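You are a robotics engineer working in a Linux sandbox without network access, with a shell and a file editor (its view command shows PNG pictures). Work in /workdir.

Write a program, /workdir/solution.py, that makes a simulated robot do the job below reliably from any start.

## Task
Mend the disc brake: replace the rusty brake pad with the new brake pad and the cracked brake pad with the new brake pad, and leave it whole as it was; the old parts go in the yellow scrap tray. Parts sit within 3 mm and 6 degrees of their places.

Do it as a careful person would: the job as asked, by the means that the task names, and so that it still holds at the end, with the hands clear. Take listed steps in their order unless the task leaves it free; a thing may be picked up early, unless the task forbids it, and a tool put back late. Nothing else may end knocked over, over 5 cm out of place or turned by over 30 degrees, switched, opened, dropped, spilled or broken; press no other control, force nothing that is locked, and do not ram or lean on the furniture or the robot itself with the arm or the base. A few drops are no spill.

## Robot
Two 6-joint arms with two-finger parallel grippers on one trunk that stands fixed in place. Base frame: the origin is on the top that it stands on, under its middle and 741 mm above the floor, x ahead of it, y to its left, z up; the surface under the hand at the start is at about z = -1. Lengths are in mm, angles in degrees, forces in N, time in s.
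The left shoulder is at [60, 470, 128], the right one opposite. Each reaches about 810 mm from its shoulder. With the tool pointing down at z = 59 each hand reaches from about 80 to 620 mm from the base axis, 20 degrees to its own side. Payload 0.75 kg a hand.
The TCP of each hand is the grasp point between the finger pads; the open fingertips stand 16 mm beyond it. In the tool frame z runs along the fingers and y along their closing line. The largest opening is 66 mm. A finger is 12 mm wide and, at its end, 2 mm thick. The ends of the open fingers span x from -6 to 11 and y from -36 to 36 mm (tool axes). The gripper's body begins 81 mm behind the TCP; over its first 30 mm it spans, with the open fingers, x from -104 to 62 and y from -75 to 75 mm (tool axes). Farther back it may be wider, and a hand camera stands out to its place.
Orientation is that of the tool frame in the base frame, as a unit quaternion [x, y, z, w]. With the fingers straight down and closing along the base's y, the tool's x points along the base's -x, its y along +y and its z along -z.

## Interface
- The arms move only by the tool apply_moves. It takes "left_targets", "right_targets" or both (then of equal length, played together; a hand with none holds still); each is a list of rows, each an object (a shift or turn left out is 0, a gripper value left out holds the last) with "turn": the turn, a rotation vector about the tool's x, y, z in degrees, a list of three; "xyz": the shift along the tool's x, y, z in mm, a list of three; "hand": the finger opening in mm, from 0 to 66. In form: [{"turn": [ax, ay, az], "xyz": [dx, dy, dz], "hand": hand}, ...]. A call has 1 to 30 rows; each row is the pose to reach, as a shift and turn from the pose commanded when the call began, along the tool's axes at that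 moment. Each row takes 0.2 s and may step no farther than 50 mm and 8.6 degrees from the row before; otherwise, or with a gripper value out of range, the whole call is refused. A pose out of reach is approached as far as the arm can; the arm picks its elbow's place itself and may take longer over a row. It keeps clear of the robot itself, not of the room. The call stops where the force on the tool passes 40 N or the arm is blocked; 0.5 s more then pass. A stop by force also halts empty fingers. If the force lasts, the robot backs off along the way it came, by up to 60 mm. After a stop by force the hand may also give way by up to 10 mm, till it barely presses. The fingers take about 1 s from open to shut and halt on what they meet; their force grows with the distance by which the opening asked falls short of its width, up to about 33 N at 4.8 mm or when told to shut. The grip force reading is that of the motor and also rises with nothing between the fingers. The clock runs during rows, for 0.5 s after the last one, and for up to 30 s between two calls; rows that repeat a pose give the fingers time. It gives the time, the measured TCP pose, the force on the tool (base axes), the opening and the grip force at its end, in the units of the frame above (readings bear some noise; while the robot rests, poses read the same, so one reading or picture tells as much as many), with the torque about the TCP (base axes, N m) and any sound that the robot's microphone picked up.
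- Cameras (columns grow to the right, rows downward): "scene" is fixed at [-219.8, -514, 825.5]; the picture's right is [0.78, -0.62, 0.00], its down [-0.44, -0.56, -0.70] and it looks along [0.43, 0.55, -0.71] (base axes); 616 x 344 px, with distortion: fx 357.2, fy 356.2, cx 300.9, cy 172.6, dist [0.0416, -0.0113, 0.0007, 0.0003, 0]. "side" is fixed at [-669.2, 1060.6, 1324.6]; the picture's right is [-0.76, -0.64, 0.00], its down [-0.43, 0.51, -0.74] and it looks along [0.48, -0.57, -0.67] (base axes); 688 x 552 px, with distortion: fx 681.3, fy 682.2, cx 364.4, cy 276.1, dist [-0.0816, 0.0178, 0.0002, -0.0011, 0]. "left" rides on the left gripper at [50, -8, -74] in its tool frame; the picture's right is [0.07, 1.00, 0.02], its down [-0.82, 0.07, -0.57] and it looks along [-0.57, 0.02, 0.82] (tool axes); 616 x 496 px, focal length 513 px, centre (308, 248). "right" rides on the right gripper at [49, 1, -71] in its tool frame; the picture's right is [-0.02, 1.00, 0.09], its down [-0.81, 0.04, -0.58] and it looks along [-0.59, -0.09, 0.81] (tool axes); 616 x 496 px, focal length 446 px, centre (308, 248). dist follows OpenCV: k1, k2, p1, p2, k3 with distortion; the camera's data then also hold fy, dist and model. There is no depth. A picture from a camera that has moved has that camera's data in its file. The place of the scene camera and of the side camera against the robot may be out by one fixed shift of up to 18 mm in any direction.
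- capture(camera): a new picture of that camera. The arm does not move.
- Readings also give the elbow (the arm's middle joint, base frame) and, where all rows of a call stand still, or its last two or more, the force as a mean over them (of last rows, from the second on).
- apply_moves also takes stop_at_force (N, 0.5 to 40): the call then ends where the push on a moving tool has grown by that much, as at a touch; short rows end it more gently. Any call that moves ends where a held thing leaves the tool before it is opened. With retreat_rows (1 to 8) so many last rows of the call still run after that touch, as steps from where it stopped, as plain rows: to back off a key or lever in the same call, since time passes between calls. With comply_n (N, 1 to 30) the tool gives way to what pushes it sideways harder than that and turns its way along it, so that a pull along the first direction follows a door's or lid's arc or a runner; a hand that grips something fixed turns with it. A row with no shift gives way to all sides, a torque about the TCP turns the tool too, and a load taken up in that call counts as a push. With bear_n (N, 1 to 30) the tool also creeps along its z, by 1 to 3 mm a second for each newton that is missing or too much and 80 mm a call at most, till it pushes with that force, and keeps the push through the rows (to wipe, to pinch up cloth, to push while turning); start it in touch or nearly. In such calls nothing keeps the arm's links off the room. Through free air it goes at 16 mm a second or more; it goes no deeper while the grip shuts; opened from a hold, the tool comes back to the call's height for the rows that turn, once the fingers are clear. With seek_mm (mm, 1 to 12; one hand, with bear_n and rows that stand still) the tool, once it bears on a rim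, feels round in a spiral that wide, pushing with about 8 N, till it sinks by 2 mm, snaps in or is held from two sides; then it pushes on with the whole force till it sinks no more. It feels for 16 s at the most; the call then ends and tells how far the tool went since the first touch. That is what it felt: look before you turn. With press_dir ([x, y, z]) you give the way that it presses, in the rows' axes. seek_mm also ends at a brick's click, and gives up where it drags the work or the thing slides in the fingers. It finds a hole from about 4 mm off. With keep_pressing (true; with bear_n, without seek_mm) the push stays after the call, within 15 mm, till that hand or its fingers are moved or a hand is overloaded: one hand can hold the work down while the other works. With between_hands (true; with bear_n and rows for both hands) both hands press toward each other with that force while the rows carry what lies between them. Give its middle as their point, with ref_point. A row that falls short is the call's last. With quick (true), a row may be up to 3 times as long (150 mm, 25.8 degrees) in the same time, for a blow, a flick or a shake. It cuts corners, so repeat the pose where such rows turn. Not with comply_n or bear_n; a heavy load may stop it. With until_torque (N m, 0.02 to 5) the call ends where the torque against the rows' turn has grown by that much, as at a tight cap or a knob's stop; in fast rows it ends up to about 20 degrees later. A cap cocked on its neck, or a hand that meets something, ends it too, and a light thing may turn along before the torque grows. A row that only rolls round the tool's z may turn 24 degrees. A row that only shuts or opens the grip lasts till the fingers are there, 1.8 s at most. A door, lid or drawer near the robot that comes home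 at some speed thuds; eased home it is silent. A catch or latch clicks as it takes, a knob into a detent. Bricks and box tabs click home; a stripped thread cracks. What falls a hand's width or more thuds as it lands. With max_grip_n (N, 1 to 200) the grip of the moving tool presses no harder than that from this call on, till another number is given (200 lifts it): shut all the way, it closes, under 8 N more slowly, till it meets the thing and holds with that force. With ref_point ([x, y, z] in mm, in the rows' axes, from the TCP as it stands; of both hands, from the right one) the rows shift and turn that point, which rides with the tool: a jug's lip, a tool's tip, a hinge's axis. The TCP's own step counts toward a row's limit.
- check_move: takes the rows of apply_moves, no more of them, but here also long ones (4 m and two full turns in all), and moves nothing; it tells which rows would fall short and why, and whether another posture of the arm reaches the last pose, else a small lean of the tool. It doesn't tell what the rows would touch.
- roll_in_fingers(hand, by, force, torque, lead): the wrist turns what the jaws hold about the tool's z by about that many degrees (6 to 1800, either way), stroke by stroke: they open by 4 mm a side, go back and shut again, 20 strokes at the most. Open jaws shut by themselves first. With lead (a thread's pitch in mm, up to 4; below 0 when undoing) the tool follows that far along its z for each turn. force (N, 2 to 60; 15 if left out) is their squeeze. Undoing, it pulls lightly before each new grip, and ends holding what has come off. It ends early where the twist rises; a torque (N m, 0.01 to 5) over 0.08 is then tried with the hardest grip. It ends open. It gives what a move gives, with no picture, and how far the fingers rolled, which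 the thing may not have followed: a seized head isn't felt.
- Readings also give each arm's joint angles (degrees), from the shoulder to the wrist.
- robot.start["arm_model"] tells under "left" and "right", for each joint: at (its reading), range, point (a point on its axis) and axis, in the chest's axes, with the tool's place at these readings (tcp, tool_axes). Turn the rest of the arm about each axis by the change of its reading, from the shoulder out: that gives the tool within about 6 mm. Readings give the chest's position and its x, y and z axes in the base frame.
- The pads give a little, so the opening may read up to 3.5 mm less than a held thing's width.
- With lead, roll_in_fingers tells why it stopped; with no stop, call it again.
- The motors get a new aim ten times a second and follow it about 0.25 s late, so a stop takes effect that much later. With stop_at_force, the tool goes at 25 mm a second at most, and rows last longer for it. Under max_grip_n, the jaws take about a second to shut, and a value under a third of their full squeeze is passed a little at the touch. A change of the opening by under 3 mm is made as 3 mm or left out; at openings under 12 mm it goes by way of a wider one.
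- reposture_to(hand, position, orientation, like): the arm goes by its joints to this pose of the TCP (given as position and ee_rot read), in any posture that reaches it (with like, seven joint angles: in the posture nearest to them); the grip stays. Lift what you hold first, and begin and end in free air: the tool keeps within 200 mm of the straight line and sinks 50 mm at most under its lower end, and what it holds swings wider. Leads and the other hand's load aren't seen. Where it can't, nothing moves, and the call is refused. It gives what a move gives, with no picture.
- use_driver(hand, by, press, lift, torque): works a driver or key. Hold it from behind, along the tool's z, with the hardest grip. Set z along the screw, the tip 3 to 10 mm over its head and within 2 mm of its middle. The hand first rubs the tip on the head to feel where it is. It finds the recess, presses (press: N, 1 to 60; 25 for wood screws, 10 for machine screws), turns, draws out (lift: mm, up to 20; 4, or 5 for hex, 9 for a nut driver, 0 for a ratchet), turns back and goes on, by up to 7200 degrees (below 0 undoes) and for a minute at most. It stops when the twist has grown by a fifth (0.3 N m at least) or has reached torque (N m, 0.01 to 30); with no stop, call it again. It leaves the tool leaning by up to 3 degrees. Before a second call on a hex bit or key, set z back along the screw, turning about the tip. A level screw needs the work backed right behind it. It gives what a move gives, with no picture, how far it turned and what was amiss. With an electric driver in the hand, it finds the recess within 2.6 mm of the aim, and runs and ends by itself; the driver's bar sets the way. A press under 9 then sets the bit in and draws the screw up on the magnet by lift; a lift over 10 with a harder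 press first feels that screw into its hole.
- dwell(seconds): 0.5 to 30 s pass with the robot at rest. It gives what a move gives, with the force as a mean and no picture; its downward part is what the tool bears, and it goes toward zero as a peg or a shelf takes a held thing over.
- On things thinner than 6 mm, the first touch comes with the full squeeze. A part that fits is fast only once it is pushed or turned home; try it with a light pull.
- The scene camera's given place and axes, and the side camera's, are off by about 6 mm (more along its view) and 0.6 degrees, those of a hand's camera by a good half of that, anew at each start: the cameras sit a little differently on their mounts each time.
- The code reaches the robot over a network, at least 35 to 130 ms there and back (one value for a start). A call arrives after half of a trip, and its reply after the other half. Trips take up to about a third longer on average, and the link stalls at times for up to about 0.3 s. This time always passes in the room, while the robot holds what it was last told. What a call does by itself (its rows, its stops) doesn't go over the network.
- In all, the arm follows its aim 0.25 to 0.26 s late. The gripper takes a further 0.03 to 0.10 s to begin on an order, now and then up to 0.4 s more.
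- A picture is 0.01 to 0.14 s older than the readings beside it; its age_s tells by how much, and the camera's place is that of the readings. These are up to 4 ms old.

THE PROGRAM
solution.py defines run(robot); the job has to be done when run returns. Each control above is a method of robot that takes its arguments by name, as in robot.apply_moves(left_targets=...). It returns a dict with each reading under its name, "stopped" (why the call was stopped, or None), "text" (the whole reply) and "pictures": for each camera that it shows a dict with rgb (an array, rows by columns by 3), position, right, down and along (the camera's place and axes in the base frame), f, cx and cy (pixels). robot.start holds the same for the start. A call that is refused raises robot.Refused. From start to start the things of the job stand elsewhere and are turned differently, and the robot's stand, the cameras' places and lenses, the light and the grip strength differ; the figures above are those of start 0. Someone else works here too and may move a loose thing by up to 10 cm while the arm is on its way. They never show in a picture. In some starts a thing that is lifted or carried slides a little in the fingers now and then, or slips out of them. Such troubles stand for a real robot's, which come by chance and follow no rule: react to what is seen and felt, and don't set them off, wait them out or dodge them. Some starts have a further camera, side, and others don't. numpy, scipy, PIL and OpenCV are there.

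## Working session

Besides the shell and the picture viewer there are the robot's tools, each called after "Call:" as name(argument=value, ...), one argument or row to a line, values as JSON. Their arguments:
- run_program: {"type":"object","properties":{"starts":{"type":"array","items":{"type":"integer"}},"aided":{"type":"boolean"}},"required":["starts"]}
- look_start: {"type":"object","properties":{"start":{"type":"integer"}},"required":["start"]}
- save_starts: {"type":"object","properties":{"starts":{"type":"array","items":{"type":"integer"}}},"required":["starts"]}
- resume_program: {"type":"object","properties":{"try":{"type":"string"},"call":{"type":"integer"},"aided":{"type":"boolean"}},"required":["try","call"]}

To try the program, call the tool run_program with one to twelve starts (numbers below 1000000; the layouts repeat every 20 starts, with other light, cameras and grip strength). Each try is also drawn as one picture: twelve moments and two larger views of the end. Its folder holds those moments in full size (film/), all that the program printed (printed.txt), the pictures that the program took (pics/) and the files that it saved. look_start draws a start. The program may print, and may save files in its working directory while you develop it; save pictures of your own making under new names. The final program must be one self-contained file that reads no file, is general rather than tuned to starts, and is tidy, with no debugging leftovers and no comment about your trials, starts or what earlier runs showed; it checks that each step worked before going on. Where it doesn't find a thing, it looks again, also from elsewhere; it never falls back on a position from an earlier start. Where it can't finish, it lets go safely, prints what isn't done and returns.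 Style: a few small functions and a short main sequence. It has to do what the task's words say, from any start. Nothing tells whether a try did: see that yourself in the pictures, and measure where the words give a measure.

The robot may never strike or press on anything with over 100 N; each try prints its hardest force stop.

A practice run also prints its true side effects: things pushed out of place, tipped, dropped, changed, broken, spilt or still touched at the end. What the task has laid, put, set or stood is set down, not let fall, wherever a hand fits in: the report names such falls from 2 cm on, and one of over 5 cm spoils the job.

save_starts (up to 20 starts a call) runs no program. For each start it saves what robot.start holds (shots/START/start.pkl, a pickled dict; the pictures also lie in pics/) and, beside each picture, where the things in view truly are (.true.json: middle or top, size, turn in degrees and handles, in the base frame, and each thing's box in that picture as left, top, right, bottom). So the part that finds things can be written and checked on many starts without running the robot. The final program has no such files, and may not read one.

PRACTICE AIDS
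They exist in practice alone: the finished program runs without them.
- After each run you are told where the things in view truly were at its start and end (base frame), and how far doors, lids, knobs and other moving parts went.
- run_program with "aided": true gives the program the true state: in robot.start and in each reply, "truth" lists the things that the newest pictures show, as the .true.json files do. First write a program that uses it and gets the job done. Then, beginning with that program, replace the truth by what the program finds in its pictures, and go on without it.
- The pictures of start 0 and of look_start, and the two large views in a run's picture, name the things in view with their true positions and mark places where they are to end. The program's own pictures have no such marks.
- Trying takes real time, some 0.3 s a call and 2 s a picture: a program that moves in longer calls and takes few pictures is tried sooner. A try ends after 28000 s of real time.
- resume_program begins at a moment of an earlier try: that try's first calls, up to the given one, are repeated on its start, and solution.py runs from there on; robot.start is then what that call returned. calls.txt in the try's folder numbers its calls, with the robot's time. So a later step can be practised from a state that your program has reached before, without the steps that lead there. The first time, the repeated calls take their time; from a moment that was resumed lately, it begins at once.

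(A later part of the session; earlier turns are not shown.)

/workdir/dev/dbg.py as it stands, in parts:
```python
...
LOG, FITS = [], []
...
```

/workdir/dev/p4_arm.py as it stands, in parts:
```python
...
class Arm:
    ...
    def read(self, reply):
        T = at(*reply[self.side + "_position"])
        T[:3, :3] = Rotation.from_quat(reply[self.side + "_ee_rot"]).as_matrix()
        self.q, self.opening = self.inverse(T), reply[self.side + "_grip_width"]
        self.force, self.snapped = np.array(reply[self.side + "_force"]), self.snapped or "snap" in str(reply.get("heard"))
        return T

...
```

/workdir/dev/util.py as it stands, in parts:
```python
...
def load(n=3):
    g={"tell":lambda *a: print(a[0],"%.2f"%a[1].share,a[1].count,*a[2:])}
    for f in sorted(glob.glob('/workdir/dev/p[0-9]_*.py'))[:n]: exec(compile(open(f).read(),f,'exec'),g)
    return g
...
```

```bash
cd /workdir; cat dev/p2_shapes.py dev/p3_vision.py dev/p5_find.py
```

```text
# ---------------------------------------------------------------- shapes

class Shape:
    """Convex solids with points along their edges. Blanks only hide things.

    Lines are (points, normal) drawn on faces; one with a null normal is the gleam along a polished rod.
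    """

    def __init__(self, solids, blanks=(), lines=(), scale=1.0, step=1.5, seams=True):
        self.planes, corners, edges = [], [], []
        for k, solid in enumerate([*solids, *blanks]):
            hull = ConvexHull(np.array(solid, float) * scale)
            self.planes.append(np.unique(hull.equations.round(5), axis=0))
            if k < len(solids):
                for a, b in ((a, b) for a, near in enumerate(hull.neighbors) for b in near if a < b):
                    na, nb = hull.equations[[a, b], :3]
                    if na @ nb < 0.9999:
                        edges.append((*np.intersect1d(hull.simplices[a], hull.simplices[b]) + len(corners), na, nb))
                corners += list(hull.points)
        for line, normal in lines:
            edges += [(len(corners) + i, len(corners) + i + 1, normal, normal) for i in range(len(line) - 1)]
            corners += list(np.array(line, float) * scale)
        self.corners = np.array(corners)
        rows = []
        for i, j, na, nb in edges:
            a, b = self.corners[i], self.corners[j]
            n = int(np.clip(round(norm(b - a) / step), 1, 45))
            rows += [np.r_[a + (b - a) * t, unit(b - a), na, nb] for t in (np.arange(n) + 0.5) / n]
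        rows = np.array(rows)
        self.points, self.ways, self.na, self.nb = np.split(rows if seams else rows[self.holds(rows[:, :3]) < 2], 4, axis=1)
        bend = (self.na * self.nb).sum(1)
        self.sharp, self.gleams = (bend < 0.88) | (bend > 0.9999), ~self.na.any(1)

    def entries(self, eye, points):
        """For each solid, the share of the way from the eye to each point at which it is met (inf if not)."""
        shares = np.full((len(self.planes), len(points)), np.inf)
        for row, planes in zip(shares, self.planes):
            slope = (points - eye) @ planes[:, :3].T + 1e-9
            t = -(planes[:, :3] @ eye + planes[:, 3]) / slope
            first = np.where(slope < 0, t, 0).max(1, initial=0)
            np.copyto(row, first, where=first < np.where(slope > 0, t, 1).min(1, initial=1))
        return shares

    def hides(self, eye, points):
        return (self.entries(eye, points) < 1).any(0)

    def holds(self, points):
        """For each point, in how many of the solids it lies."""
        return sum((points @ planes[:, :3].T + planes[:, 3] < 0.05).all(1) for planes in self.planes)

    def outline(self, eye):
        """Indices of the edge points that show from the eye."""
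        to_eye = unit(eye - self.points)
        a, b = (self.na * to_eye).sum(1) > 0, (self.nb * to_eye).sum(1) > 0
        i = np.flatnonzero((a ^ b) | (a & b & self.sharp) | self.gleams)
        return i[~self.hides(eye, self.points[i] + 0.6 * to_eye[i] + 0.05 * (self.na[i] + self.nb[i]))]


def box(x, y, z):
    """Corners of a box; each span is a pair, or one number for a half width."""
    x, y, z = (s if np.ndim(s) else (-s, s) for s in (x, y, z))
    return [(a, b, c) for a in x for b in y for c in z]


def slab(x, half):
    """A prism along x, from the half of its (y, z) profile."""
    return [(a, s * y, z) for a in x for s in (-1, 1) for y, z in half]


def rod(x, radius, y=0.0, z=0.0, sides=20):
    """A prism or cone along x, with a corner on top."""
    angles = np.arange(sides) * 2 * np.pi / sides
    return [(a, y + r * np.sin(t), z + r * np.cos(t)) for a, r in zip(x, np.broadcast_to(radius, len(x))) for t in angles]


def square(x, y, z):
    """The outline of a level rectangle, as a line of a Shape."""
    return [(-x, -y, z), (x, -y, z), (x, y, z), (-x, y, z), (-x, -y, z)], (0, 0, 1)


@functools.lru_cache
def finger_shapes(opening):
    """The fingers in the tool frame: their outline as the hand's camera sees it, and their bulk."""
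    def pair(points):
        return [(np.array(points) + [0, opening / 2, 0]) * [1, s, 1] for s in (-1, 1)]

    rim = [(-13.75, 2.88, -25), (-1.36, 0, 16), (8.6, 0, 16), (8.6, 1.5, 16), (17.32, 18.04, -25)]
    middle = box((-14.7, 18.6), (2, 19), (-25,))
    bulk = [middle + box((-2.2, 9.4), (-0.7, 2.2), (16.7,)), middle + box((-24, 21.5), (4.5, 31), (-42, -62)),
            box((10, 22.3), (4.5, 30), (-37.5, -60))]
    return (Shape([], lines=[(line, (0.6, 0, -0.8)) for line in pair(rim)], step=0.5),
            Shape([solid for points in bulk for solid in pair(points)], step=10))


def caliper_shape(s):
    """The caliper with its disc and base plate."""
    body = slab((-40.7, 40.7), [(50.4, 0), (60, -10), (60, -36.1), (38.5, -52.7)])
    plate = box(67.6, 140, (-136, -127.2))
    disc = slab((-4.9, 4.9), [(108.2 * np.cos(t), 108.2 * (np.sin(t) - 1)) for t in np.radians(np.arange(0, 90, 6))])
    pistons = [rod((k * 40.7, k * 49.5), 21.8, z=-26.9, sides=32) for k in (-1, 1)]
    bosses = [rod((k * 25, k * 34.8), 8.7, z=9.5) for k in (-1, 1)]
    bolts = [rod((-45, -40.7), 7, k * 47.5, -24, 8) for k in (-1, 1)]
    rails = [box(19, (k * 28.5, k * 32), (0, 4)) for k in (-1, 1)]
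    bracket, nipple, hub = box((47, 55), 45, (-127.2, -20)), box((27, 35), (-52.5, -44.5), (0, 11.5)), rod((-30, 0), 58, 0, -126, 12)
    window = [([(k * 20.5, -27.5, 0), (k * 20.5, 27.5, 0)], (0, 0, 1)) for k in (-1, 1)]
    return Shape([body, plate, disc, *pistons, *bosses], [*bolts, *rails, bracket, nipple, hub], window, s)


def cover_shape(s):
    return Shape([box(23.6, 35.6, (0, 33))], lines=[square(21.2, 14.8, 33), (square(21.2, 33.2, 0)[0], (0, 0, -1))], scale=s)


def pin_shape(s):
    head, neck = rod((-59.6, -44.1), 7.8, z=9.5), rod((-44.1, -34.8), 4.3, z=9.5)
    shaft = [(x, 0, 9.5) for x in np.linspace(-34, 38.7, 5)], (0, 0, 0)
    return Shape([head, neck], lines=[shaft], scale=s, step=0.5)


def pad_shape(s):
    x = (-19.73, -15.26)
    tab = slab(x, [(10.7, -2.3), (10.7, 50.8), (7.8, 54.9)])
    back = slab(x, [(25.4, -1.3), (27.3, -3.2), (27.3, -38.5), (25.4, -40.5)])
    lining = box((x[1], -5.6), 26.4, (-39.5, -5.4))
    hole = [([(a, y, z + 8.6) for y, z, _ in square(3.9, 3.9, 0)[0]], (k, 0, 0)) for a, k in zip(x, (-1, 1))]
    groove = [([(-5.6, y, -39.5), (-5.6, y, -5.4)], (1, 0, 0)) for y in (-0.8, 0.8)]
    return Shape([tab, back, lining], lines=hole + groove, scale=s, step=1.0, seams=False)


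# ---------------------------------------------------------------- fitting shapes to pictures

GLEAM = 1.5  # the gleam on the pin's shaft lies this far over its axis, and is twice as wide


class View:
    """A picture, free of distortion, with its camera's pose and the screens [(shape, pose)] that stand in it."""

    def __init__(self, picture):
        self.f, self.centre = picture["f"], np.array([picture["cx"] - 0.5, picture["cy"] - 0.5])
        self.rgb = np.ascontiguousarray(picture["rgb"], np.uint8)
        if "dist" in picture:
            lens = np.array([[self.f, 0, self.centre[0]], [0, self.f, self.centre[1]], [0, 0, 1]])
            given = lens * [1, picture.get("fy", self.f) / self.f, 1]
            self.rgb = cv2.undistort(self.rgb, given, np.array(picture["dist"], float), None, lens)
        self.pose, self.screens = at(*picture["position"]), []
        self.pose[:3, :3] = Rotation.from_matrix(np.c_[picture["right"], picture["down"], picture["along"]]).as_matrix()
        self.size = np.array(self.rgb.shape[1::-1])
        self.smooth = np.sqrt(cv2.GaussianBlur(self.rgb.astype(np.float32), (0, 0), 0.8) + 8) * 16
        self.grain = 0.5 + float(np.median(norm(self.smooth[:, 2:] - self.smooth[:, :-2], axis=2))) / 2
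        self.maps = {}

    def project(self, points):
        points = (points - middle(self.pose)) @ self.pose[:3, :3]
        return points[..., :2] / np.maximum(points[..., 2:], 1) * self.f + self.centre

    def rays(self, pixels, depth):
        """The points that pixels show at a depth."""
        return apply(self.pose, np.c_[(np.reshape(pixels, (-1, 2)) - self.centre) / self.f, np.ones(np.size(pixels) // 2)] * depth)

    def cast(self, pixels, height):
        """Where the rays through pixels come down to a height."""
        eye = self.pose[2, 3]
        return self.rays(pixels, (eye - height) / np.maximum(eye - self.rays(pixels, 1)[:, 2:], 0.05))

    def sample(self, pixels):
        return cv2.remap(self.smooth, pixels.astype(np.float32), None, cv2.INTER_LINEAR, borderMode=cv2.BORDER_REPLICATE)

    def hidden(self, points, screens):
        behind = np.zeros(len(points), bool)
        for shape, T in screens:
            behind[~behind] = shape.hides(apply(inv(T), middle(self.pose)), apply(inv(T), points[~behind]))
        return behind

    def clear(self, screens):
        """The mask of what lies beside some screens."""
        grid = np.mgrid[2:self.size[0]:4, 2:self.size[1]:4].T
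        hidden = self.hidden(self.rays(grid, 1500), screens).reshape(grid.shape[:2]).astype(np.uint8)
        return cv2.resize(cv2.dilate(hidden, None), self.size.tolist()) == 0

    def outline(self, parts, X, screens=(), margin=-4):
        """The visible edge points of parts [(shape, pose)] of a body at X, in its frame, their directions, and which gleam."""
        found, eye = [], middle(self.pose)
        for k, (shape, T) in enumerate(parts):
            i = shape.outline(apply(inv(X @ T), eye))
            points = apply(X @ T, shape.points[i]) + np.outer(shape.gleams[i], (0, 0, GLEAM))
            pixels = self.project(points)
            keep = (pixels > -margin).all(1) & (pixels < self.size - 1 + margin).all(1)
            others = [(s, X @ U) for n, (s, U) in enumerate(parts) if n != k]
            keep[keep] = ~self.hidden((points + 0.6 * unit(eye - points))[keep], [*others, *screens, *self.screens])
            found.append((apply(inv(X), points[keep]), shape.ways[i[keep]] @ T[:3, :3].T, shape.gleams[i[keep]]))
        return [np.concatenate(column) for column in zip(*found)]

    def normals(self, X, points, ways):
        along = unit(self.project(apply(X, points + 0.2 * ways)) - self.project(apply(X, points)))
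        return along[:, ::-1] * [1, -1]

    def crossings(self, pixels, normals, reach, flanks):
        """Where edges, or bright ridges with flanks so far off, cross each normal, and how clear they are (0 to 1)."""
        t = np.arange(-reach - 2, reach + 3.0)
        line = pixels[:, None] + t[None, :, None] * normals[:, None]
        side = (normals[:, ::-1] * [1, -1])[:, None]
        a, b, c = (self.sample(line + k * side) for k in (-2, 0, 2))
        mean = (a + b + c) / 3
        g = norm(mean[:, 2:] - mean[:, :-2], axis=2) / 2
        if flanks.any():
            beside = np.maximum(*(self.sample(line + k * (flanks[:, None] * normals)[:, None]).min(2) for k in (-1, 1)))
            g[flanks > 0] = (mean.min(2) - beside)[flanks > 0, 1:-1] / 2
        lo, mid, hi = g[:, :-2], g[:, 1:-1], g[:, 2:]
        clear = np.maximum(mid - 0.8 * self.grain - norm(a - c, axis=2)[:, 2:-2] / 4, 0) * ((mid >= lo) & (mid > hi))
        return t[2:-2] + np.clip(0.5 * (hi - lo) / np.maximum(2 * mid - lo - hi, 1e-3), -1, 1), clear / (clear + 1.5 * self.grain)

    def edge_maps(self, cell):
        """For eight directions, how near each cell of the picture is to an edge of that direction."""
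        if cell not in self.maps:
            soft = cv2.GaussianBlur(self.smooth, (0, 0), 0.9)
            gy, gx = np.gradient(soft, axis=(0, 1))
            maps = []
            for t in np.arange(8) * np.pi / 8:
                g = norm(gx * np.cos(t) + gy * np.sin(t), axis=2) - 2 * norm(gy * np.cos(t) - gx * np.sin(t), axis=2)
                g = np.maximum(g - 0.3 * self.grain, 0).astype(np.float32)
                g = cv2.dilate(g / (g + 1.5 * self.grain), np.ones((cell | 1, cell | 1), np.uint8))
                maps.append(cv2.GaussianBlur(g, (0, 0), 0.6 * cell)[::cell, ::cell])
            self.maps[cell] = np.array(maps) - 0.7 * np.mean(maps, axis=0)
        return self.maps[cell]


class Fit:
    """The pose of a body, drawn from a guess onto the edges in some views.

    spread is the guess's uncertainty along and about the axes of pivot, by default the base's at the body's middle.
    """

    def __init__(self, views, parts, guess, spread, pivot=None, screens=()):
        self.views, self.parts, self.screens = views, parts, screens
        self.pivot = at(*apply(guess @ parts[0][1], parts[0][0].corners.mean(0))) if pivot is None else pivot
        self.body, self.spread = inv(self.pivot) @ guess, np.array(spread, float)
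        self.change, self.score, self.share, self.count = np.zeros(6), -1e9, 0.0, 0

    def placed(self, change):
        return self.pivot @ unsix(change * self.spread) @ self.body

    @property
    def pose(self):
        return self.placed(self.change)

    def slopes(self, view, change, points):
        pixels = view.project(apply(self.placed(change), points))
        moved = [view.project(apply(self.placed(change + 0.01 * e), points)) for e in np.eye(6)]
        return pixels, (np.stack(moved, axis=2) - pixels[..., None]) / 0.01

    def refine(self, change=None, widths=(5, 3, 2, 1.2, 0.8)):
        """Descends from one start, and keeps the result if it is the best so far."""
        change = self.change if change is None else change
        for k, width in enumerate(widths):
            X, rows = self.placed(change), []
            if k % 2 == 0:
                outlines = [view.outline(self.parts, X, self.screens) for view in self.views]
            for view, (points, ways, gleams) in zip(self.views, outlines):
                if len(points) > 11:
                    normals, (pixels, slopes) = view.normals(X, points, ways), self.slopes(view, change, points)
                    flanks = gleams * (0.5 + GLEAM * view.f / norm(apply(X, points) - middle(view.pose), axis=1))
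                    rows.append((np.einsum("nc,nck->nk", normals, slopes), *view.crossings(pixels, normals, int(3 * width + 2), flanks)))
            if not rows:
                return self
            (slopes, where, clear), step = map(np.vstack, zip(*rows)), np.zeros(6)
            for _ in range(8):
                pull = clear * np.exp(-0.5 * ((where - (slopes @ step)[:, None]) / width) ** 2)
                weight = pull.max(1) / (1 + width ** 2)
                misses = (pull * where).sum(1) / (pull.sum(1) + 1e-9)
                step = np.linalg.solve(slopes.T @ (slopes * weight[:, None]) + np.eye(6), slopes.T @ (weight * misses) - change)
            change = change + step
        score = (pull.max(1) - 0.12).sum() - 2 * change @ change
        if score > self.score:
            self.change, self.score, self.count, self.share = change, score, len(pull), (pull.max(1) > 0.2).mean()
        return self

    def slide(self, change, cell, weights=1.0):
        """Slides one outline over the first view, whose cells have weights; gives the two best matches as (match, change)."""
        view, X = self.views[0], self.placed(change)
        points, ways, _ = view.outline(self.parts, X, self.screens, margin=20)
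        if len(points) < 12:
            return
        every = len(points) // 250 + 1
        points, ways, maps = points[::every], ways[::every], view.edge_maps(cell) * weights
        pixels, slopes = self.slopes(view, change, points)
        slope, turns = slopes.mean(0), np.round(bearing(view.normals(X, points, ways).T) / 22.5).astype(int) % 8
        r = int(np.clip(2.5 * norm(slope, axis=1).max(), 6, 150) / cell)
        padded = np.pad(maps, ((0, 0), (2 * r + 1, 2 * r + 1), (2 * r + 1, 2 * r + 1)))
        cells = np.round((pixels - slope @ change) / cell).astype(int)
        cells = np.clip(cells, -r - 1, np.array(maps.shape[:0:-1]) + r) + r + 1
        match = every * sum(padded[t, v:v + 2 * r + 1, u:u + 2 * r + 1] for t, (u, v) in zip(turns, cells))
        for _ in range(2):
            (v, u), best = np.unravel_index(match.argmax(), match.shape), change
            for _ in range(2):
                now = view.project(apply(self.placed(best), points)).mean(0) - pixels.mean(0)
                best = best + np.linalg.pinv(slope, 0.02) @ (np.array([u - r, v - r]) * cell - slope @ change - now)
            yield match[v, u] - 0.5 * best @ best, best
            match[max(v - 3, 0):v + 4, max(u - 3, 0):u + 5] = -1e9

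    def search(self, tries=8, starts=4, cell=3):
        """Slides the outlines of several likely poses over the first view, and refines the best matches."""
        changes = [np.zeros(6), *np.random.default_rng(0).normal(size=(tries - 1, 6)) * 0.9]
        matches = sorted((match for change in changes for match in self.slide(change, cell)), key=lambda m: -m[0])
        for _, change in matches[:starts]:
            self.refine(change, (7, 5, 3, 2, 1.2, 0.8))
        return self.refine()


# ---------------------------------------------------------------- colours

# least and most hue (degrees), saturation, and brightness against the bench
RED, BLUE = ((-50, 25), (0.45, 1), (0.3, 9)), ((195, 260), (0.35, 1), (0.3, 9))
YELLOW, BRASS = ((31, 70), (0.5, 1), (0.4, 9)), ((24, 65), (0.35, 1), (0.3, 9))
RUST = (5, 31), (0.38, 1), (0.1, 9)
GREY, DARK = ((-60, 300), (0, 0.3), (0, 1.35)), ((-60, 300), (0, 0.3), (0, 0.83))


@functools.lru_cache(4)
def coloured(view, colour):
    """The mask of a colour in a view, whose greyish parts give the white balance; screens are left out."""
    rgb = cv2.GaussianBlur(view.rgb.astype(np.float32), (0, 0), 1.0) + 1
    clear = view.clear(view.screens)
    grey = rgb[clear & (rgb.min(2) > 0.7 * rgb.max(2))]
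    hsv = cv2.cvtColor(rgb / (np.median(grey, axis=0) if len(grey) else 120), cv2.COLOR_RGB2HSV)
    hsv[..., 0] = (hsv[..., 0] + 60) % 360 - 60
    return cv2.inRange(hsv, *np.array(colour, np.float32).T.copy()) * clear


def overlap(view, part, X, screens):
    """How well the coloured solids of a part at X cover the patch of that colour round it (0 to 1)."""
    corners = view.project(apply(X, part.shape.corners))
    (left, top), (right, bottom) = np.clip([corners.min(0) - 8, corners.max(0) + 8], 0, view.size).astype(int)
    pixels = np.mgrid[left:right:2, top:bottom:2].reshape(2, -1).T
    eye, points = middle(view.pose), view.rays(pixels, 1500)
    shares = part.shape.entries(apply(inv(X), eye), apply(inv(X), points))
    expected = (shares.min(0) < 1) & (shares.argmin(0) < part.tinted)
    expected &= ~view.hidden(eye + (points - eye) * shares.min(0, initial=1)[:, None], [*screens, *view.screens])
    seen = coloured(view, part.colour)[pixels[:, 1], pixels[:, 0]] > 0
    astray = 0 if part.colour in (GREY, DARK) else (seen & ~expected & ~view.hidden(points, screens)).sum()
    return (expected & seen).sum() / (expected.sum() + 0.6 * astray + 10)


def merit(fit, part, share=0.48):
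    """How surely a fit shows a part, by its edges and its colour; 0 if either speaks against it."""
    fill = max(overlap(view, part, fit.pose, fit.screens) for view in fit.views)
    fit.fill = fill #D
    sure = fill > 0.45 and fit.count > 190 and fit.share > share
    return sure * max(fit.score, 0) * fit.share * fill


def blobs(view, colour, height, width, screens=()):
    """The outlines of patches of a colour that are roughly so wide at a height, likeliest first."""
    found = []
    for contour in cv2.findContours(coloured(view, colour) * view.clear(screens), cv2.RETR_EXTERNAL, cv2.CHAIN_APPROX_NONE)[0]:
        points = view.cast(contour, height)
        size = np.sqrt(cv2.contourArea(points[:, :2].astype(np.float32))) / width
        if 0.3 < size < 2.5 and (abs(points.mean(0)[:2] - (300, 0)) < (330, 620)).all():
            found.append((abs(np.log(size)), points))
    return [points for _, points in sorted(found, key=lambda f: f[0])]
```

```bash
cd /workdir; cat dev/dbg.py dev/inject.py dev/build.sh dev/brief.sh dev/log.sh dev/ed.py; ls runs | tail -30
```

```text
import pickle, traceback
np.set_printoptions(precision=1, suppress=True, linewidth=250, legacy='1.25')
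LOG, FITS = [], []
class Spy:
    def __init__(s, robot): s.r = robot; s.start = robot.start; s.Refused = robot.Refused; s.n = 0; s.last = robot.start
    def __getattr__(s, name):
        def call(**kw):
            r = getattr(s.r, name)(**kw); s.n += 1
            if 'time_s' in r: s.last = r
            e = {k: v for k, v in r.items() if k not in ('pictures', 'text')}
            extra = {k: v for k, v in e.items() if v and not k.startswith(('left', 'right', 'chest', 'time', 'truth', 'taken', 'stops so'))}
            if extra: print('  !! call', s.n, (e.get('stopped') or '')[:90], e.get('heard') or '', [k for k in extra if not k.startswith(('stopped', 'heard'))] or '')
            if name == 'apply_moves' and 'short' in r['text']: print('  !! call', s.n, r['text'][:400].replace('\n', ' | '))
            LOG.append(dict(n=s.n, name=name, kw=kw, r=e, text=r.get('text')))
            return r
        return call
def tell(what, fit, *more):
    print(SPY.n, what, fit.change * fit.spread, 'share %.2f' % fit.share, fit.count, 'fill %.2f' % fit.fill if hasattr(fit, 'fill') else '', *more)
    for v in fit.views:
        P, *_ = v.outline(fit.parts, fit.pose, fit.screens)
        FITS.append(dict(n=getattr(v, 'n', 0), at=SPY.n, what=what, px=v.project(apply(fit.pose, P)).astype(np.float32), share=fit.share, X=fit.pose, cam=v.pose))
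_search, _view = Fit.search, Hand.view
def _s(*a, **k):
    fit = _search(*a, **k); name = traceback.extract_stack(limit=2)[0].name
    if name not in ('recognise', '<genexpr>', '<listcomp>', 'inspect', '__init__'): tell(name, fit)
    return fit
Fit.search = _s
def _v(self):
    v = _view(self); v.n = SPY.n; return v
Hand.view = _v
def run(robot):
    global SPY
    SPY = Spy(robot); t = time.process_time()
    try: main(SPY)
    except Exception: print(traceback.format_exc())
    print('END calls', SPY.n, 'time', SPY.last['time_s'], 'cpu', round(time.process_time() - t))
    pickle.dump((LOG, FITS), open('log.pkl', 'wb'))
    print(' ' * 3000)
# test aid: lets parts go during a carry, to exercise the recovery
PLAN = None
_send = Hand.send
def _inject(self, path, hand=None):
    global PLAN, RNG
    if PLAN is None:
        RNG = np.random.default_rng(int(self.robot.start['pictures']['left']['rgb'].sum()) + SALT)
        PLAN = {n: RNG.uniform(*r) for n, r in DROPS.items() if RNG.random() < CHANCE}
    if self.load and self.load.name in PLAN:
        pts = np.array([middle(self.pose)] + [middle(self.tool(q - self.lag.mean(0))) for q in path]); d = np.cumsum(norm(np.diff(pts, axis=0), axis=1))
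        if len(path) > 2 and not self.load.seated:
            if d[-1] > PLAN[self.load.name]:
                cut = int(np.searchsorted(d, PLAN.pop(self.load.name))) + 1
                Arm.send(self, path[:cut]); path = [path[cut - 1]]
                Arm.send(self, path * 4, min(self.opening + 16, 66)); Arm.send(self, path * 5, 0)
                print('  !! call', self.robot.n, 'INJECTED', self.load.name, middle(self.pose).round())
            else: PLAN[self.load.name] -= d[-1]
    return _send(self, path, hand)
Hand.send = _inject
cd /workdir; cat dev/p[1-9]_*.py dev/dbg.py > solution.py; python3 -m py_compile solution.py && wc -l solution.py
# brief.sh run[.start]: only what is out of the ordinary
bash /workdir/dev/log.sh $1 'Setback|!! [cg]|Trouble|Error|Not done|END' | grep -v -E '!! call [0-9]+ (pop|snap) *$' | sed 's/stopped in row . //; s/; the comman[a-z ]*//; s/time_s.*/SHORT/' | cut -c1-130 | awk '{if(/^runs/){n=0; printf "\n%s: ", substr($0,6)} else if(++n<14) printf "%s| ", $0}'; echo
# log.sh run[.start] [grep pattern] [from pattern]
cd /workdir; r=${1%%.*}; s=${1#*.}; [ "$s" = "$1" ] && s='*'
for d in runs/$(printf %03d $((10#$r)))_start$s; do echo $d; sed -n "/${3:-.}/,\$p" $d/printed.txt | grep -v -e '^ *[~^]*$' -e '^ *File' -e Traceback -e 'try: main' | grep -E -e "${2:-.}" | sed 's/  */ /g; s/\[ /[/g; s/\. / /g; s/ \]/]/g' | awk '/^ shove/{printf "%s/%s ", $3,$4; s=1; next} {if(s)print ""; s=0; print substr($0,1,220)}'; done
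import glob
def sub(n,*pairs):
    f=glob.glob(f'/workdir/dev/p{n}_*.py')[0] if isinstance(n,int) else '/workdir/dev/'+n
    t=open(f).read()
    for a,b in zip(pairs[::2],pairs[1::2]):
        if '…' in a:
            x,y=a.split('…');assert t.count(x)==1,(t.count(x),x);i=t.index(x);j=t.index(y,i+len(x)) if y else len(t);t=t[:i]+b+t[j:]
        else:
            assert a in t,a;t=t.replace(a,b)
    open(f,'w').write(t)
014_start4
014_start7
015_start4
015_start7
016_start4
016_start7
017_start4
017_start7
018_start5
018_start6
018_start7
018_start8
019_start0
019_start10
019_start13
019_start17
019_start6
019_start9
020_start10
021_start0
021_start10
021_start11
021_start14
021_start15
021_start6
022_start1
022_start12
022_start16
022_start2
022_start3
```

Call:
run_program(
  starts=[1,2,3,12,15,16,18,19,7],
  aided=true,
)

```text
start 1: the program ran to its end; ended at 737 s after 535 calls; force stops 0; side effects: none; picture: runs/023_start1/film.png
truly, at the start (base frame, mm): new brake pad middle [237.0, -290.0, 46.0], turned -80.0 degrees; new brake pad middle [268.0, -265.0, 46.0], turned -85.0 degrees; pad pin middle [227.0, -28.0, 133.0], turned -80.0 degrees; pad cover middle [237.0, -26.0, 140.0], turned -80.0 degrees; rusty brake pad middle [225.0, -28.0, 131.0], turned -80.0 degrees; cracked brake pad middle [249.0, -24.0, 131.0], turned 100.0 degrees; yellow scrap tray top [187.0, 246.0, -3.0], turned -79.0 degrees; brake cleaner can middle [475.0, 614.0, 99.0], turned -56.0 degrees; leaflet middle [437.0, 257.0, 135.0], turned -76.0 degrees; scrap tray middle [187.0, 246.0, 11.0], turned -79.0 degrees; hydraulic fluid bottle middle [637.0, -55.0, 98.0], turned -91.0 degrees
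truly, at the end (base frame, mm): new brake pad middle [226.0, -27.0, 131.0], turned -80.0 degrees; new brake pad middle [249.0, -23.0, 131.0], turned 100.0 degrees; pad pin middle [228.0, -28.0, 133.0], turned -80.0 degrees; pad cover middle [237.0, -26.0, 140.0], turned -80.0 degrees; rusty brake pad middle [223.0, 260.0, 4.0], turned -167.0 degrees; cracked brake pad middle [154.0, 251.0, 4.0], turned 12.0 degrees; yellow scrap tray top [187.0, 247.0, -3.0], turned -79.0 degrees; leaflet middle [437.0, 257.0, 135.0], turned -76.0 degrees; scrap tray middle [187.0, 247.0, 11.0], turned -79.0 degrees

start 2: the program ran to its end; ended at 580 s after 392 calls; force stops 0; side effects: none; picture: runs/023_start2/film.png
truly, at the start (base frame, mm): new brake pad middle [118.0, -339.0, 47.0], turned -105.0 degrees; new brake pad middle [172.0, -353.0, 47.0], turned -105.0 degrees; pad pin middle [221.0, -97.0, 135.0], turned -105.0 degrees; pad cover middle [231.0, -100.0, 142.0], turned -105.0 degrees; rusty brake pad middle [220.0, -97.0, 133.0], turned -105.0 degrees; cracked brake pad middle [243.0, -103.0, 133.0], turned 75.0 degrees; yellow scrap tray top [270.0, 185.0, -2.0], turned -110.0 degrees; hydraulic fluid bottle middle [628.0, -245.0, 94.0], turned -39.0 degrees; scrap tray middle [270.0, 185.0, 10.0], turned -110.0 degrees; leaflet middle [600.0, 133.0, 133.0], turned -103.0 degrees
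truly, at the end (base frame, mm): new brake pad middle [164.0, -210.0, 12.0], turned 85.0 degrees; new brake pad middle [243.0, -102.0, 133.0], turned 74.0 degrees; pad pin middle [360.0, -494.0, -1.0], turned -90.0 degrees; pad cover middle [424.0, -403.0, 10.0], turned 179.0 degrees; rusty brake pad middle [305.0, 180.0, 4.0], turned -21.0 degrees; cracked brake pad middle [241.0, 204.0, 4.0], turned 159.0 degrees; yellow scrap tray top [270.0, 185.0, -2.0], turned -110.0 degrees; scrap tray middle [270.0, 185.0, 10.0], turned -110.0 degrees

start 3: the program ran to its end; ended at 719 s after 509 calls; force stops 0; side effects: none; picture: runs/023_start3/film.png
truly, at the start (base frame, mm): new brake pad middle [281.0, -236.0, 46.0], turned -86.0 degrees; new brake pad middle [339.0, -232.0, 46.0], turned -86.0 degrees; pad pin middle [302.0, 26.0, 138.0], turned -86.0 degrees; pad cover middle [313.0, 27.0, 145.0], turned -86.0 degrees; rusty brake pad middle [300.0, 26.0, 135.0], turned -86.0 degrees; cracked brake pad middle [325.0, 28.0, 135.0], turned 94.0 degrees; yellow scrap tray top [292.0, 294.0, -5.0], turned -94.0 degrees; scrap tray middle [292.0, 294.0, 9.0], turned -94.0 degrees
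truly, at the end (base frame, mm): new brake pad middle [326.0, 28.0, 135.0], turned 93.0 degrees; new brake pad middle [299.0, 27.0, 135.0], turned -87.0 degrees; pad pin middle [302.0, 26.0, 138.0], turned -86.0 degrees; pad cover middle [313.0, 27.0, 145.0], turned -87.0 degrees; rusty brake pad middle [329.0, 301.0, 2.0], turned -5.0 degrees; cracked brake pad middle [263.0, 304.0, 2.0], turned 174.0 degrees; yellow scrap tray top [292.0, 294.0, -5.0], turned -94.0 degrees; scrap tray middle [292.0, 294.0, 9.0], turned -94.0 degrees; leaflet middle [545.0, 385.0, 115.0], turned -78.0 degrees

start 12: the program ran to its end; ended at 701 s after 525 calls; force stops 0; side effects: none; picture: runs/023_start12/film.png
truly, at the start (base frame, mm): new brake pad middle [148.0, -272.0, 49.0], turned -103.0 degrees; new brake pad middle [205.0, -285.0, 49.0], turned -103.0 degrees; pad pin middle [245.0, -27.0, 140.0], turned -103.0 degrees; pad cover middle [256.0, -30.0, 147.0], turned -103.0 degrees; rusty brake pad middle [244.0, -27.0, 138.0], turned -103.0 degrees; cracked brake pad middle [268.0, -33.0, 138.0], turned 77.0 degrees; yellow scrap tray top [314.0, 250.0, -3.0], turned -96.0 degrees; scrap tray middle [314.0, 250.0, 10.0], turned -96.0 degrees; hydraulic fluid bottle middle [635.0, -224.0, 109.0], turned -96.0 degrees
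truly, at the end (base frame, mm): new brake pad middle [244.0, -26.0, 138.0], turned -104.0 degrees; new brake pad middle [268.0, -33.0, 138.0], turned 76.0 degrees; pad pin middle [246.0, -28.0, 140.0], turned -103.0 degrees; pad cover middle [256.0, -30.0, 147.0], turned -104.0 degrees; rusty brake pad middle [349.0, 257.0, 4.0], turned -7.0 degrees; cracked brake pad middle [283.0, 264.0, 4.0], turned 173.0 degrees; yellow scrap tray top [314.0, 250.0, -3.0], turned -96.0 degrees; scrap tray middle [314.0, 250.0, 10.0], turned -96.0 degrees; leaflet middle [529.0, 128.0, 119.0], turned -92.0 degrees

start 15: the program ran to its end; ended at 792 s after 560 calls; force stops 0; side effects: none; picture: runs/023_start15/film.png
truly, at the start (base frame, mm): new brake pad middle [274.0, -280.0, 47.0], turned -76.0 degrees; new brake pad middle [352.0, -272.0, 47.0], turned -80.0 degrees; pad pin middle [288.0, -19.0, 137.0], turned -80.0 degrees; pad cover middle [299.0, -17.0, 144.0], turned -80.0 degrees; rusty brake pad middle [287.0, -19.0, 134.0], turned -80.0 degrees; cracked brake pad middle [311.0, -15.0, 134.0], turned 100.0 degrees; yellow scrap tray top [255.0, 251.0, -3.0], turned -68.0 degrees; scrap tray middle [255.0, 251.0, 11.0], turned -68.0 degrees; leaflet middle [519.0, 205.0, 123.0], turned -87.0 degrees
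truly, at the end (base frame, mm): new brake pad middle [311.0, -15.0, 134.0], turned 99.0 degrees; new brake pad middle [287.0, -18.0, 134.0], turned -80.0 degrees; pad pin middle [289.0, -19.0, 137.0], turned -80.0 degrees; pad cover middle [299.0, -17.0, 144.0], turned -81.0 degrees; rusty brake pad middle [284.0, 271.0, 3.0], turned 21.0 degrees; cracked brake pad middle [221.0, 244.0, 3.0], turned -159.0 degrees; yellow scrap tray top [255.0, 251.0, -3.0], turned -68.0 degrees; scrap tray middle [255.0, 251.0, 11.0], turned -68.0 degrees; leaflet middle [519.0, 205.0, 123.0], turned -87.0 degrees

start 16: the program ran to its end; ended at 772 s after 567 calls; force stops 0; side effects: none; picture: runs/023_start16/film.png
truly, at the start (base frame, mm): new brake pad middle [173.0, -246.0, 53.0], turned -101.0 degrees; new brake pad middle [209.0, -256.0, 53.0], turned -101.0 degrees; pad pin middle [261.0, 1.0, 142.0], turned -101.0 degrees; pad cover middle [272.0, -1.0, 149.0], turned -101.0 degrees; rusty brake pad middle [260.0, 1.0, 139.0], turned -101.0 degrees; cracked brake pad middle [284.0, -3.0, 139.0], turned 79.0 degrees; yellow scrap tray top [319.0, 286.0, 2.0], turned -104.0 degrees; scrap tray middle [319.0, 286.0, 16.0], turned -104.0 degrees; leaflet middle [543.0, 201.0, 129.0], turned -108.0 degrees; hydraulic fluid bottle middle [618.0, -181.0, 105.0], turned -111.0 degrees
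truly, at the end (base frame, mm): new brake pad middle [261.0, 2.0, 139.0], turned -102.0 degrees; new brake pad middle [285.0, -3.0, 139.0], turned 78.0 degrees; pad pin middle [262.0, 1.0, 142.0], turned -101.0 degrees; pad cover middle [272.0, -1.0, 149.0], turned -102.0 degrees; rusty brake pad middle [358.0, 272.0, 9.0], turned -16.0 degrees; cracked brake pad middle [296.0, 306.0, 9.0], turned 165.0 degrees; yellow scrap tray top [321.0, 285.0, 2.0], turned -105.0 degrees; scrap tray middle [321.0, 285.0, 16.0], turned -105.0 degrees; leaflet middle [543.0, 201.0, 129.0], turned -108.0 degrees

start 18: the program ran to its end; ended at 749 s after 541 calls; force stops 0; side effects: none; picture: runs/023_start18/film.png
truly, at the start (base frame, mm): new brake pad middle [195.0, -373.0, 49.0], turned -94.0 degrees; new brake pad middle [230.0, -392.0, 49.0], turned -96.0 degrees; pad pin middle [251.0, -117.0, 143.0], turned -94.0 degrees; pad cover middle [262.0, -118.0, 150.0], turned -94.0 degrees; rusty brake pad middle [249.0, -117.0, 140.0], turned -94.0 degrees; cracked brake pad middle [275.0, -118.0, 140.0], turned 86.0 degrees; yellow scrap tray top [283.0, 164.0, -4.0], turned -104.0 degrees; brake cleaner can middle [679.0, 451.0, 100.0], turned -85.0 degrees; scrap tray middle [283.0, 164.0, 10.0], turned -104.0 degrees
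truly, at the end (base frame, mm): new brake pad middle [276.0, -118.0, 140.0], turned 86.0 degrees; new brake pad middle [250.0, -116.0, 140.0], turned -94.0 degrees; pad pin middle [252.0, -117.0, 143.0], turned -93.0 degrees; pad cover middle [262.0, -118.0, 150.0], turned -95.0 degrees; rusty brake pad middle [320.0, 164.0, 3.0], turned -16.0 degrees; cracked brake pad middle [252.0, 174.0, 3.0], turned 162.0 degrees; yellow scrap tray top [283.0, 164.0, -4.0], turned -104.0 degrees; scrap tray middle [283.0, 164.0, 10.0], turned -104.0 degrees; leaflet middle [568.0, 176.0, 131.0], turned -77.0 degrees

start 19: the program ran to its end; ended at 958 s after 664 calls; force stops 0; side effects: none; picture: runs/023_start19/film.png
truly, at the start (base frame, mm): new brake pad middle [277.0, -258.0, 46.0], turned -90.0 degrees; new brake pad middle [333.0, -258.0, 46.0], turned -90.0 degrees; pad pin middle [314.0, 2.0, 134.0], turned -90.0 degrees; pad cover middle [325.0, 2.0, 141.0], turned -90.0 degrees; rusty brake pad middle [312.0, 2.0, 132.0], turned -90.0 degrees; cracked brake pad middle [337.0, 2.0, 132.0], turned 90.0 degrees; yellow scrap tray top [295.0, 290.0, -4.0], turned -95.0 degrees; scrap tray middle [295.0, 290.0, 10.0], turned -95.0 degrees; leaflet middle [588.0, 281.0, 132.0], turned -98.0 degrees
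truly, at the end (base frame, mm): new brake pad middle [337.0, 3.0, 132.0], turned 90.0 degrees; new brake pad middle [313.0, 3.0, 132.0], turned -90.0 degrees; pad pin middle [314.0, 2.0, 134.0], turned -90.0 degrees; pad cover middle [325.0, 2.0, 141.0], turned -90.0 degrees; rusty brake pad middle [332.0, 307.0, 3.0], turned -6.0 degrees; cracked brake pad middle [265.0, 298.0, 3.0], turned 174.0 degrees; yellow scrap tray top [294.0, 284.0, -4.0], turned -97.0 degrees; scrap tray middle [294.0, 284.0, 10.0], turned -97.0 degrees; leaflet middle [588.0, 281.0, 132.0], turned -98.0 degrees

start 7: the program ran to its end; ended at 801 s after 616 calls; force stops 0; side effects: none; picture: runs/023_start7/film.png
truly, at the start (base frame, mm): new brake pad middle [160.0, -284.0, 54.0], turned -92.0 degrees; new brake pad middle [218.0, -286.0, 54.0], turned -92.0 degrees; pad pin middle [209.0, -26.0, 145.0], turned -92.0 degrees; pad cover middle [220.0, -26.0, 152.0], turned -92.0 degrees; rusty brake pad middle [207.0, -26.0, 142.0], turned -92.0 degrees; cracked brake pad middle [232.0, -27.0, 142.0], turned 88.0 degrees; yellow scrap tray top [205.0, 268.0, 3.0], turned -84.0 degrees; scrap tray middle [205.0, 268.0, 16.0], turned -84.0 degrees; leaflet middle [589.0, 263.0, 127.0], turned -87.0 degrees; brake cleaner can middle [674.0, 579.0, 99.0], turned -115.0 degrees
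truly, at the end (base frame, mm): new brake pad middle [232.0, -27.0, 142.0], turned 87.0 degrees; new brake pad middle [206.0, -25.0, 142.0], turned -93.0 degrees; pad pin middle [209.0, -26.0, 145.0], turned -92.0 degrees; pad cover middle [220.0, -26.0, 152.0], turned -93.0 degrees; rusty brake pad middle [243.0, 276.0, 10.0], turned -171.0 degrees; cracked brake pad middle [168.0, 282.0, 10.0], turned 11.0 degrees; yellow scrap tray top [205.0, 268.0, 3.0], turned -84.0 degrees; scrap tray middle [205.0, 268.0, 16.0], turned -84.0 degrees; leaflet middle [589.0, 263.0, 127.0], turned -87.0 degrees
```

```bash
cd /workdir; bash dev/brief.sh 23; bash dev/log.sh 23.2 . 'new front' | head -90
```

```text
023_start1:  !! go left [1 0 -0.9] 0.2691088918934872| END calls 535 time 737.0 cpu 40| 
023_start12: END calls 525 time 701.4 cpu 40| 
023_start15: END calls 560 time 791.8 cpu 42| 
023_start16:  !! go left [0.6 -0.7 -1.3] 0.33058601274081956| END calls 567 time 771.8 cpu 43| 
023_start18:  !! call 389 (right hand): the held thing left the tool| Setback: the pad pin left the fingers.|  !! go left [1 -1.1 -0.2] 0.3249446241155152| END calls 541 time 748.7 cpu 43| 
023_start19: Setback: the pad pin was missed.| Setback: the right arm was stopped.|  !! go left [-1.1 -1.8 4.9] 0.6523330669918844| END calls 664 time 957.9 cpu 45| 
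023_start2:  !! call 264 (right hand): the held thing left the tool| Setback: the new rear pad left the fingers.| Setback: the new front pad is out of reach.| Setback: the new front pad is out of reach.| Setback: the new front pad is out of reach.| Setback: the new front pad is out of reach.| Setback: the new front pad is out of reach.| Setback: the new front pad is out of reach.|  raise Trouble(f"gave up on the {part.name}")| <run_path>.Trouble: gave up on the new front pad| END calls 392 time 580.1 cpu 43| 
023_start3: END calls 509 time 718.5 cpu 42| 
023_start7:  !! call 102 (right hand): the arm was blocked|  !! go left [0.3 -0.2 -5.6] 0.7421683500548049|  !! go left [-0.9 -1.3 -2.9] 0.37535480205039906|  !! go left [-0.1 0.7 1.7] 0.45039426258633675| END calls 616 time 800.5 cpu 39| 
runs/023_start2
337 recognise [21.7 39.8 0.9 -1.1 2.4 0.2] share 0.31 484 fill 0.58 new front pad 0 [236.2 -246.4 6.2] [-1 -0 0.]
337 recognise [63.2 -42.9 4.5 0.8 0.4 -4.4] share 0.80 620 fill 0.94 new front pad 216 [168.1 -201.3 9.4] [1 -0 -0.]
Setback: the new front pad is out of reach.
 at call 337
343 anchor [-0.2 0.1 -0.1 0.1 -0 -0] share 0.77 887 
345 anchor [0.1 -0.3 0.2 -0.1 0.1 0.1] share 0.73 980 
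345 inspect [-2 4.7 3.7 0.8 0.6 2.8] share 0.27 514 fill 0.07 new front pad [-3.1 4.7 3.5 0.6 0.8 2.8]
348 recognise [-4.9 -8.8 3.9 1.2 2.2 -3.8] share 0.75 576 fill 0.93 new front pad 199 [168.7 -203.1 8.6] [1 -0 -0.]
Setback: the new front pad is out of reach.
 at call 348
354 anchor [0 0.4 0 0.2 -0.2 -0.1] share 0.78 891 
356 anchor [-0.1 -0.3 -0.1 -0.2 0.2 0.2] share 0.75 981 
356 inspect [-0.2 -0.3 2.8 -3.8 -1.8 -0.5] share 0.24 528 fill 0.08 new front pad [-0.3 -0.3 3.4 -3.2 -2.7 -0.5]
359 recognise [-5.4 -7.2 3.5 1.1 2.5 -3.7] share 0.76 563 fill 0.93 new front pad 200 [168.7 -203.3 8.1] [1 -0 -0.]
Setback: the new front pad is out of reach.
 at call 359
365 anchor [0.2 0.4 -0.3 0.1 -0.1 -0.1] share 0.75 889 
367 anchor [-0.2 -0.2 0.3 -0.1 0.1 0.1] share 0.75 981 
367 inspect [-2.5 3.7 4 1.2 1.8 3.5] share 0.26 510 fill 0.08 new front pad [-3.3 3.9 3.5 0.7 2 3.5]
370 recognise [-5.4 -6.6 3.5 1.4 2.1 -3.8] share 0.76 571 fill 0.93 new front pad 199 [168.8 -202.9 8.2] [1 -0 -0.]
Setback: the new front pad is out of reach.
 at call 370
376 anchor [0.4 -0 0.1 0.1 -0.2 -0.1] share 0.77 942 
378 anchor [-0.2 0.2 0.1 -0.1 0.2 0.1] share 0.74 983 
378 inspect [-1.6 4.4 4.9 -1.1 0.6 5.4] share 0.26 533 fill 0.07 new front pad [-2.7 5.3 4.8 -1.2 0.3 5.4]
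381 recognise [-5.7 -6.9 3.8 1.2 2.1 -3.9] share 0.74 572 fill 0.93 new front pad 191 [168.5 -202.9 8.5] [1 -0 -0.]
Setback: the new front pad is out of reach.
 at call 381
387 anchor [-0.2 -0.1 -0.4 0.1 -0.1 -0.1] share 0.78 888 
389 anchor [-0.1 -0.1 0.2 -0.1 0.1 0] share 0.75 972 
389 inspect [0.4 1.7 5 -2.2 -2.1 3.9] share 0.27 562 fill 0.07 new front pad [-0.2 2.8 5.6 -1.6 -2.6 3.9]
392 recognise [-5 -7.3 5 0.8 1.4 -4.1] share 0.77 601 fill 0.93 new front pad 213 [168.8 -203.2 9.8] [1 -0 -0.]
Setback: the new front pad is out of reach.
 at call 392
 job.persist(job.install, job.right, part)
 raise Trouble(f"gave up on the {part.name}")
<run_path>.Trouble: gave up on the new front pad
END calls 392 time 580.1 cpu 43
```

View /workdir/runs/023_start2/film.png

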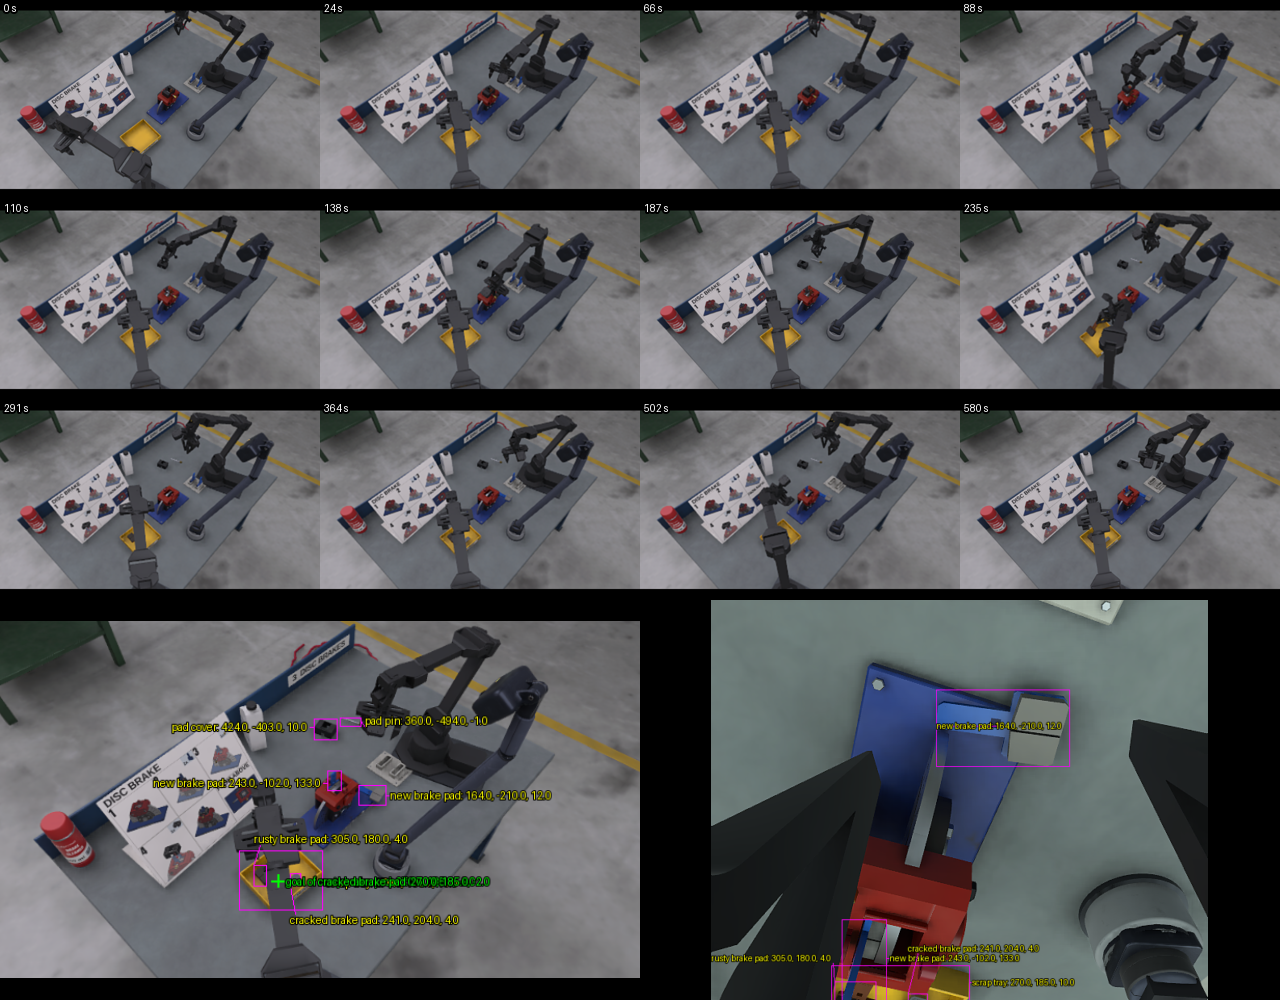

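```bash
cd /workdir; cat > /tmp/slips.py <<'E'
import pickle,glob,re,numpy as np
np.set_printoptions(precision=0,suppress=True)
for d in sorted(glob.glob('runs/0*')):
    r=int(d[5:8])
    if r<14 or r==22: continue
    try: LOG,_=pickle.load(open(d+'/log.pkl','rb'))
    except Exception as e: continue
    t=open(d+'/printed.txt').read()
    names=re.findall(r'the ([a-z ]+) left the fingers',t)
    ev=[e for e in LOG if 'left the tool' in str(e['r'].get('stopped'))]
    print(d,names,[(e['n'],np.array(e['r'][('left' if 'left_targets' in e['kw'] else 'right')+'_position']),e['r'].get('heard')) for e in ev])
E
python3 /tmp/slips.py
```

```text
runs/014_start2 [] []
runs/014_start3 [] []
runs/014_start4 [] []
runs/014_start7 [] []
runs/015_start4 [] []
runs/015_start7 [] [(141, array([195., -31., 222.]), None)]
runs/016_start4 [] []
runs/016_start7 [] []
runs/017_start4 [] []
runs/017_start7 [] []
runs/018_start5 ['rusty pad'] [(133, array([ 250., -102.,  208.]), None)]
runs/018_start6 ['pad pin'] [(106, array([138., -16., 142.]), 'thud')]
runs/018_start7 ['pad cover', 'rusty pad'] [(58, array([ 404., -408.,  156.]), 'thud'), (144, array([195., -33., 221.]), None)]
runs/018_start8 [] []
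runs/019_start0 ['rusty pad'] [(146, array([153.,  -8., 223.]), None)]
runs/019_start10 ['pad pin', 'pad pin'] [(99, array([ 62.,  -4., 170.]), 'pop'), (403, array([ 118., -111.,   55.]), None)]
runs/019_start13 [] []
runs/019_start17 ['rusty pad'] [(143, array([320.,   6., 217.]), None)]
runs/019_start6 [] []
runs/019_start9 ['pad pin'] [(106, array([156.,  18., 178.]), None)]
runs/021_start0 ['cracked pad'] [(242, array([187.,  -2., 232.]), None)]
runs/021_start10 ['pad pin'] [(412, array([ 330., -477.,  154.]), None)]
runs/021_start11 [] []
runs/021_start14 [] []
runs/021_start15 [] []
runs/021_start6 ['pad pin'] [(128, array([147., -15., 148.]), 'thud')]
runs/023_start1 [] []
runs/023_start12 [] []
runs/023_start15 [] []
runs/023_start16 [] []
runs/023_start18 ['pad pin'] [(389, array([ 395., -281.,  147.]), None)]
runs/023_start19 [] []
runs/023_start2 ['new rear pad'] [(264, array([ 118., -330.,  189.]), None)]
runs/023_start3 [] []
runs/023_start7 [] []
```

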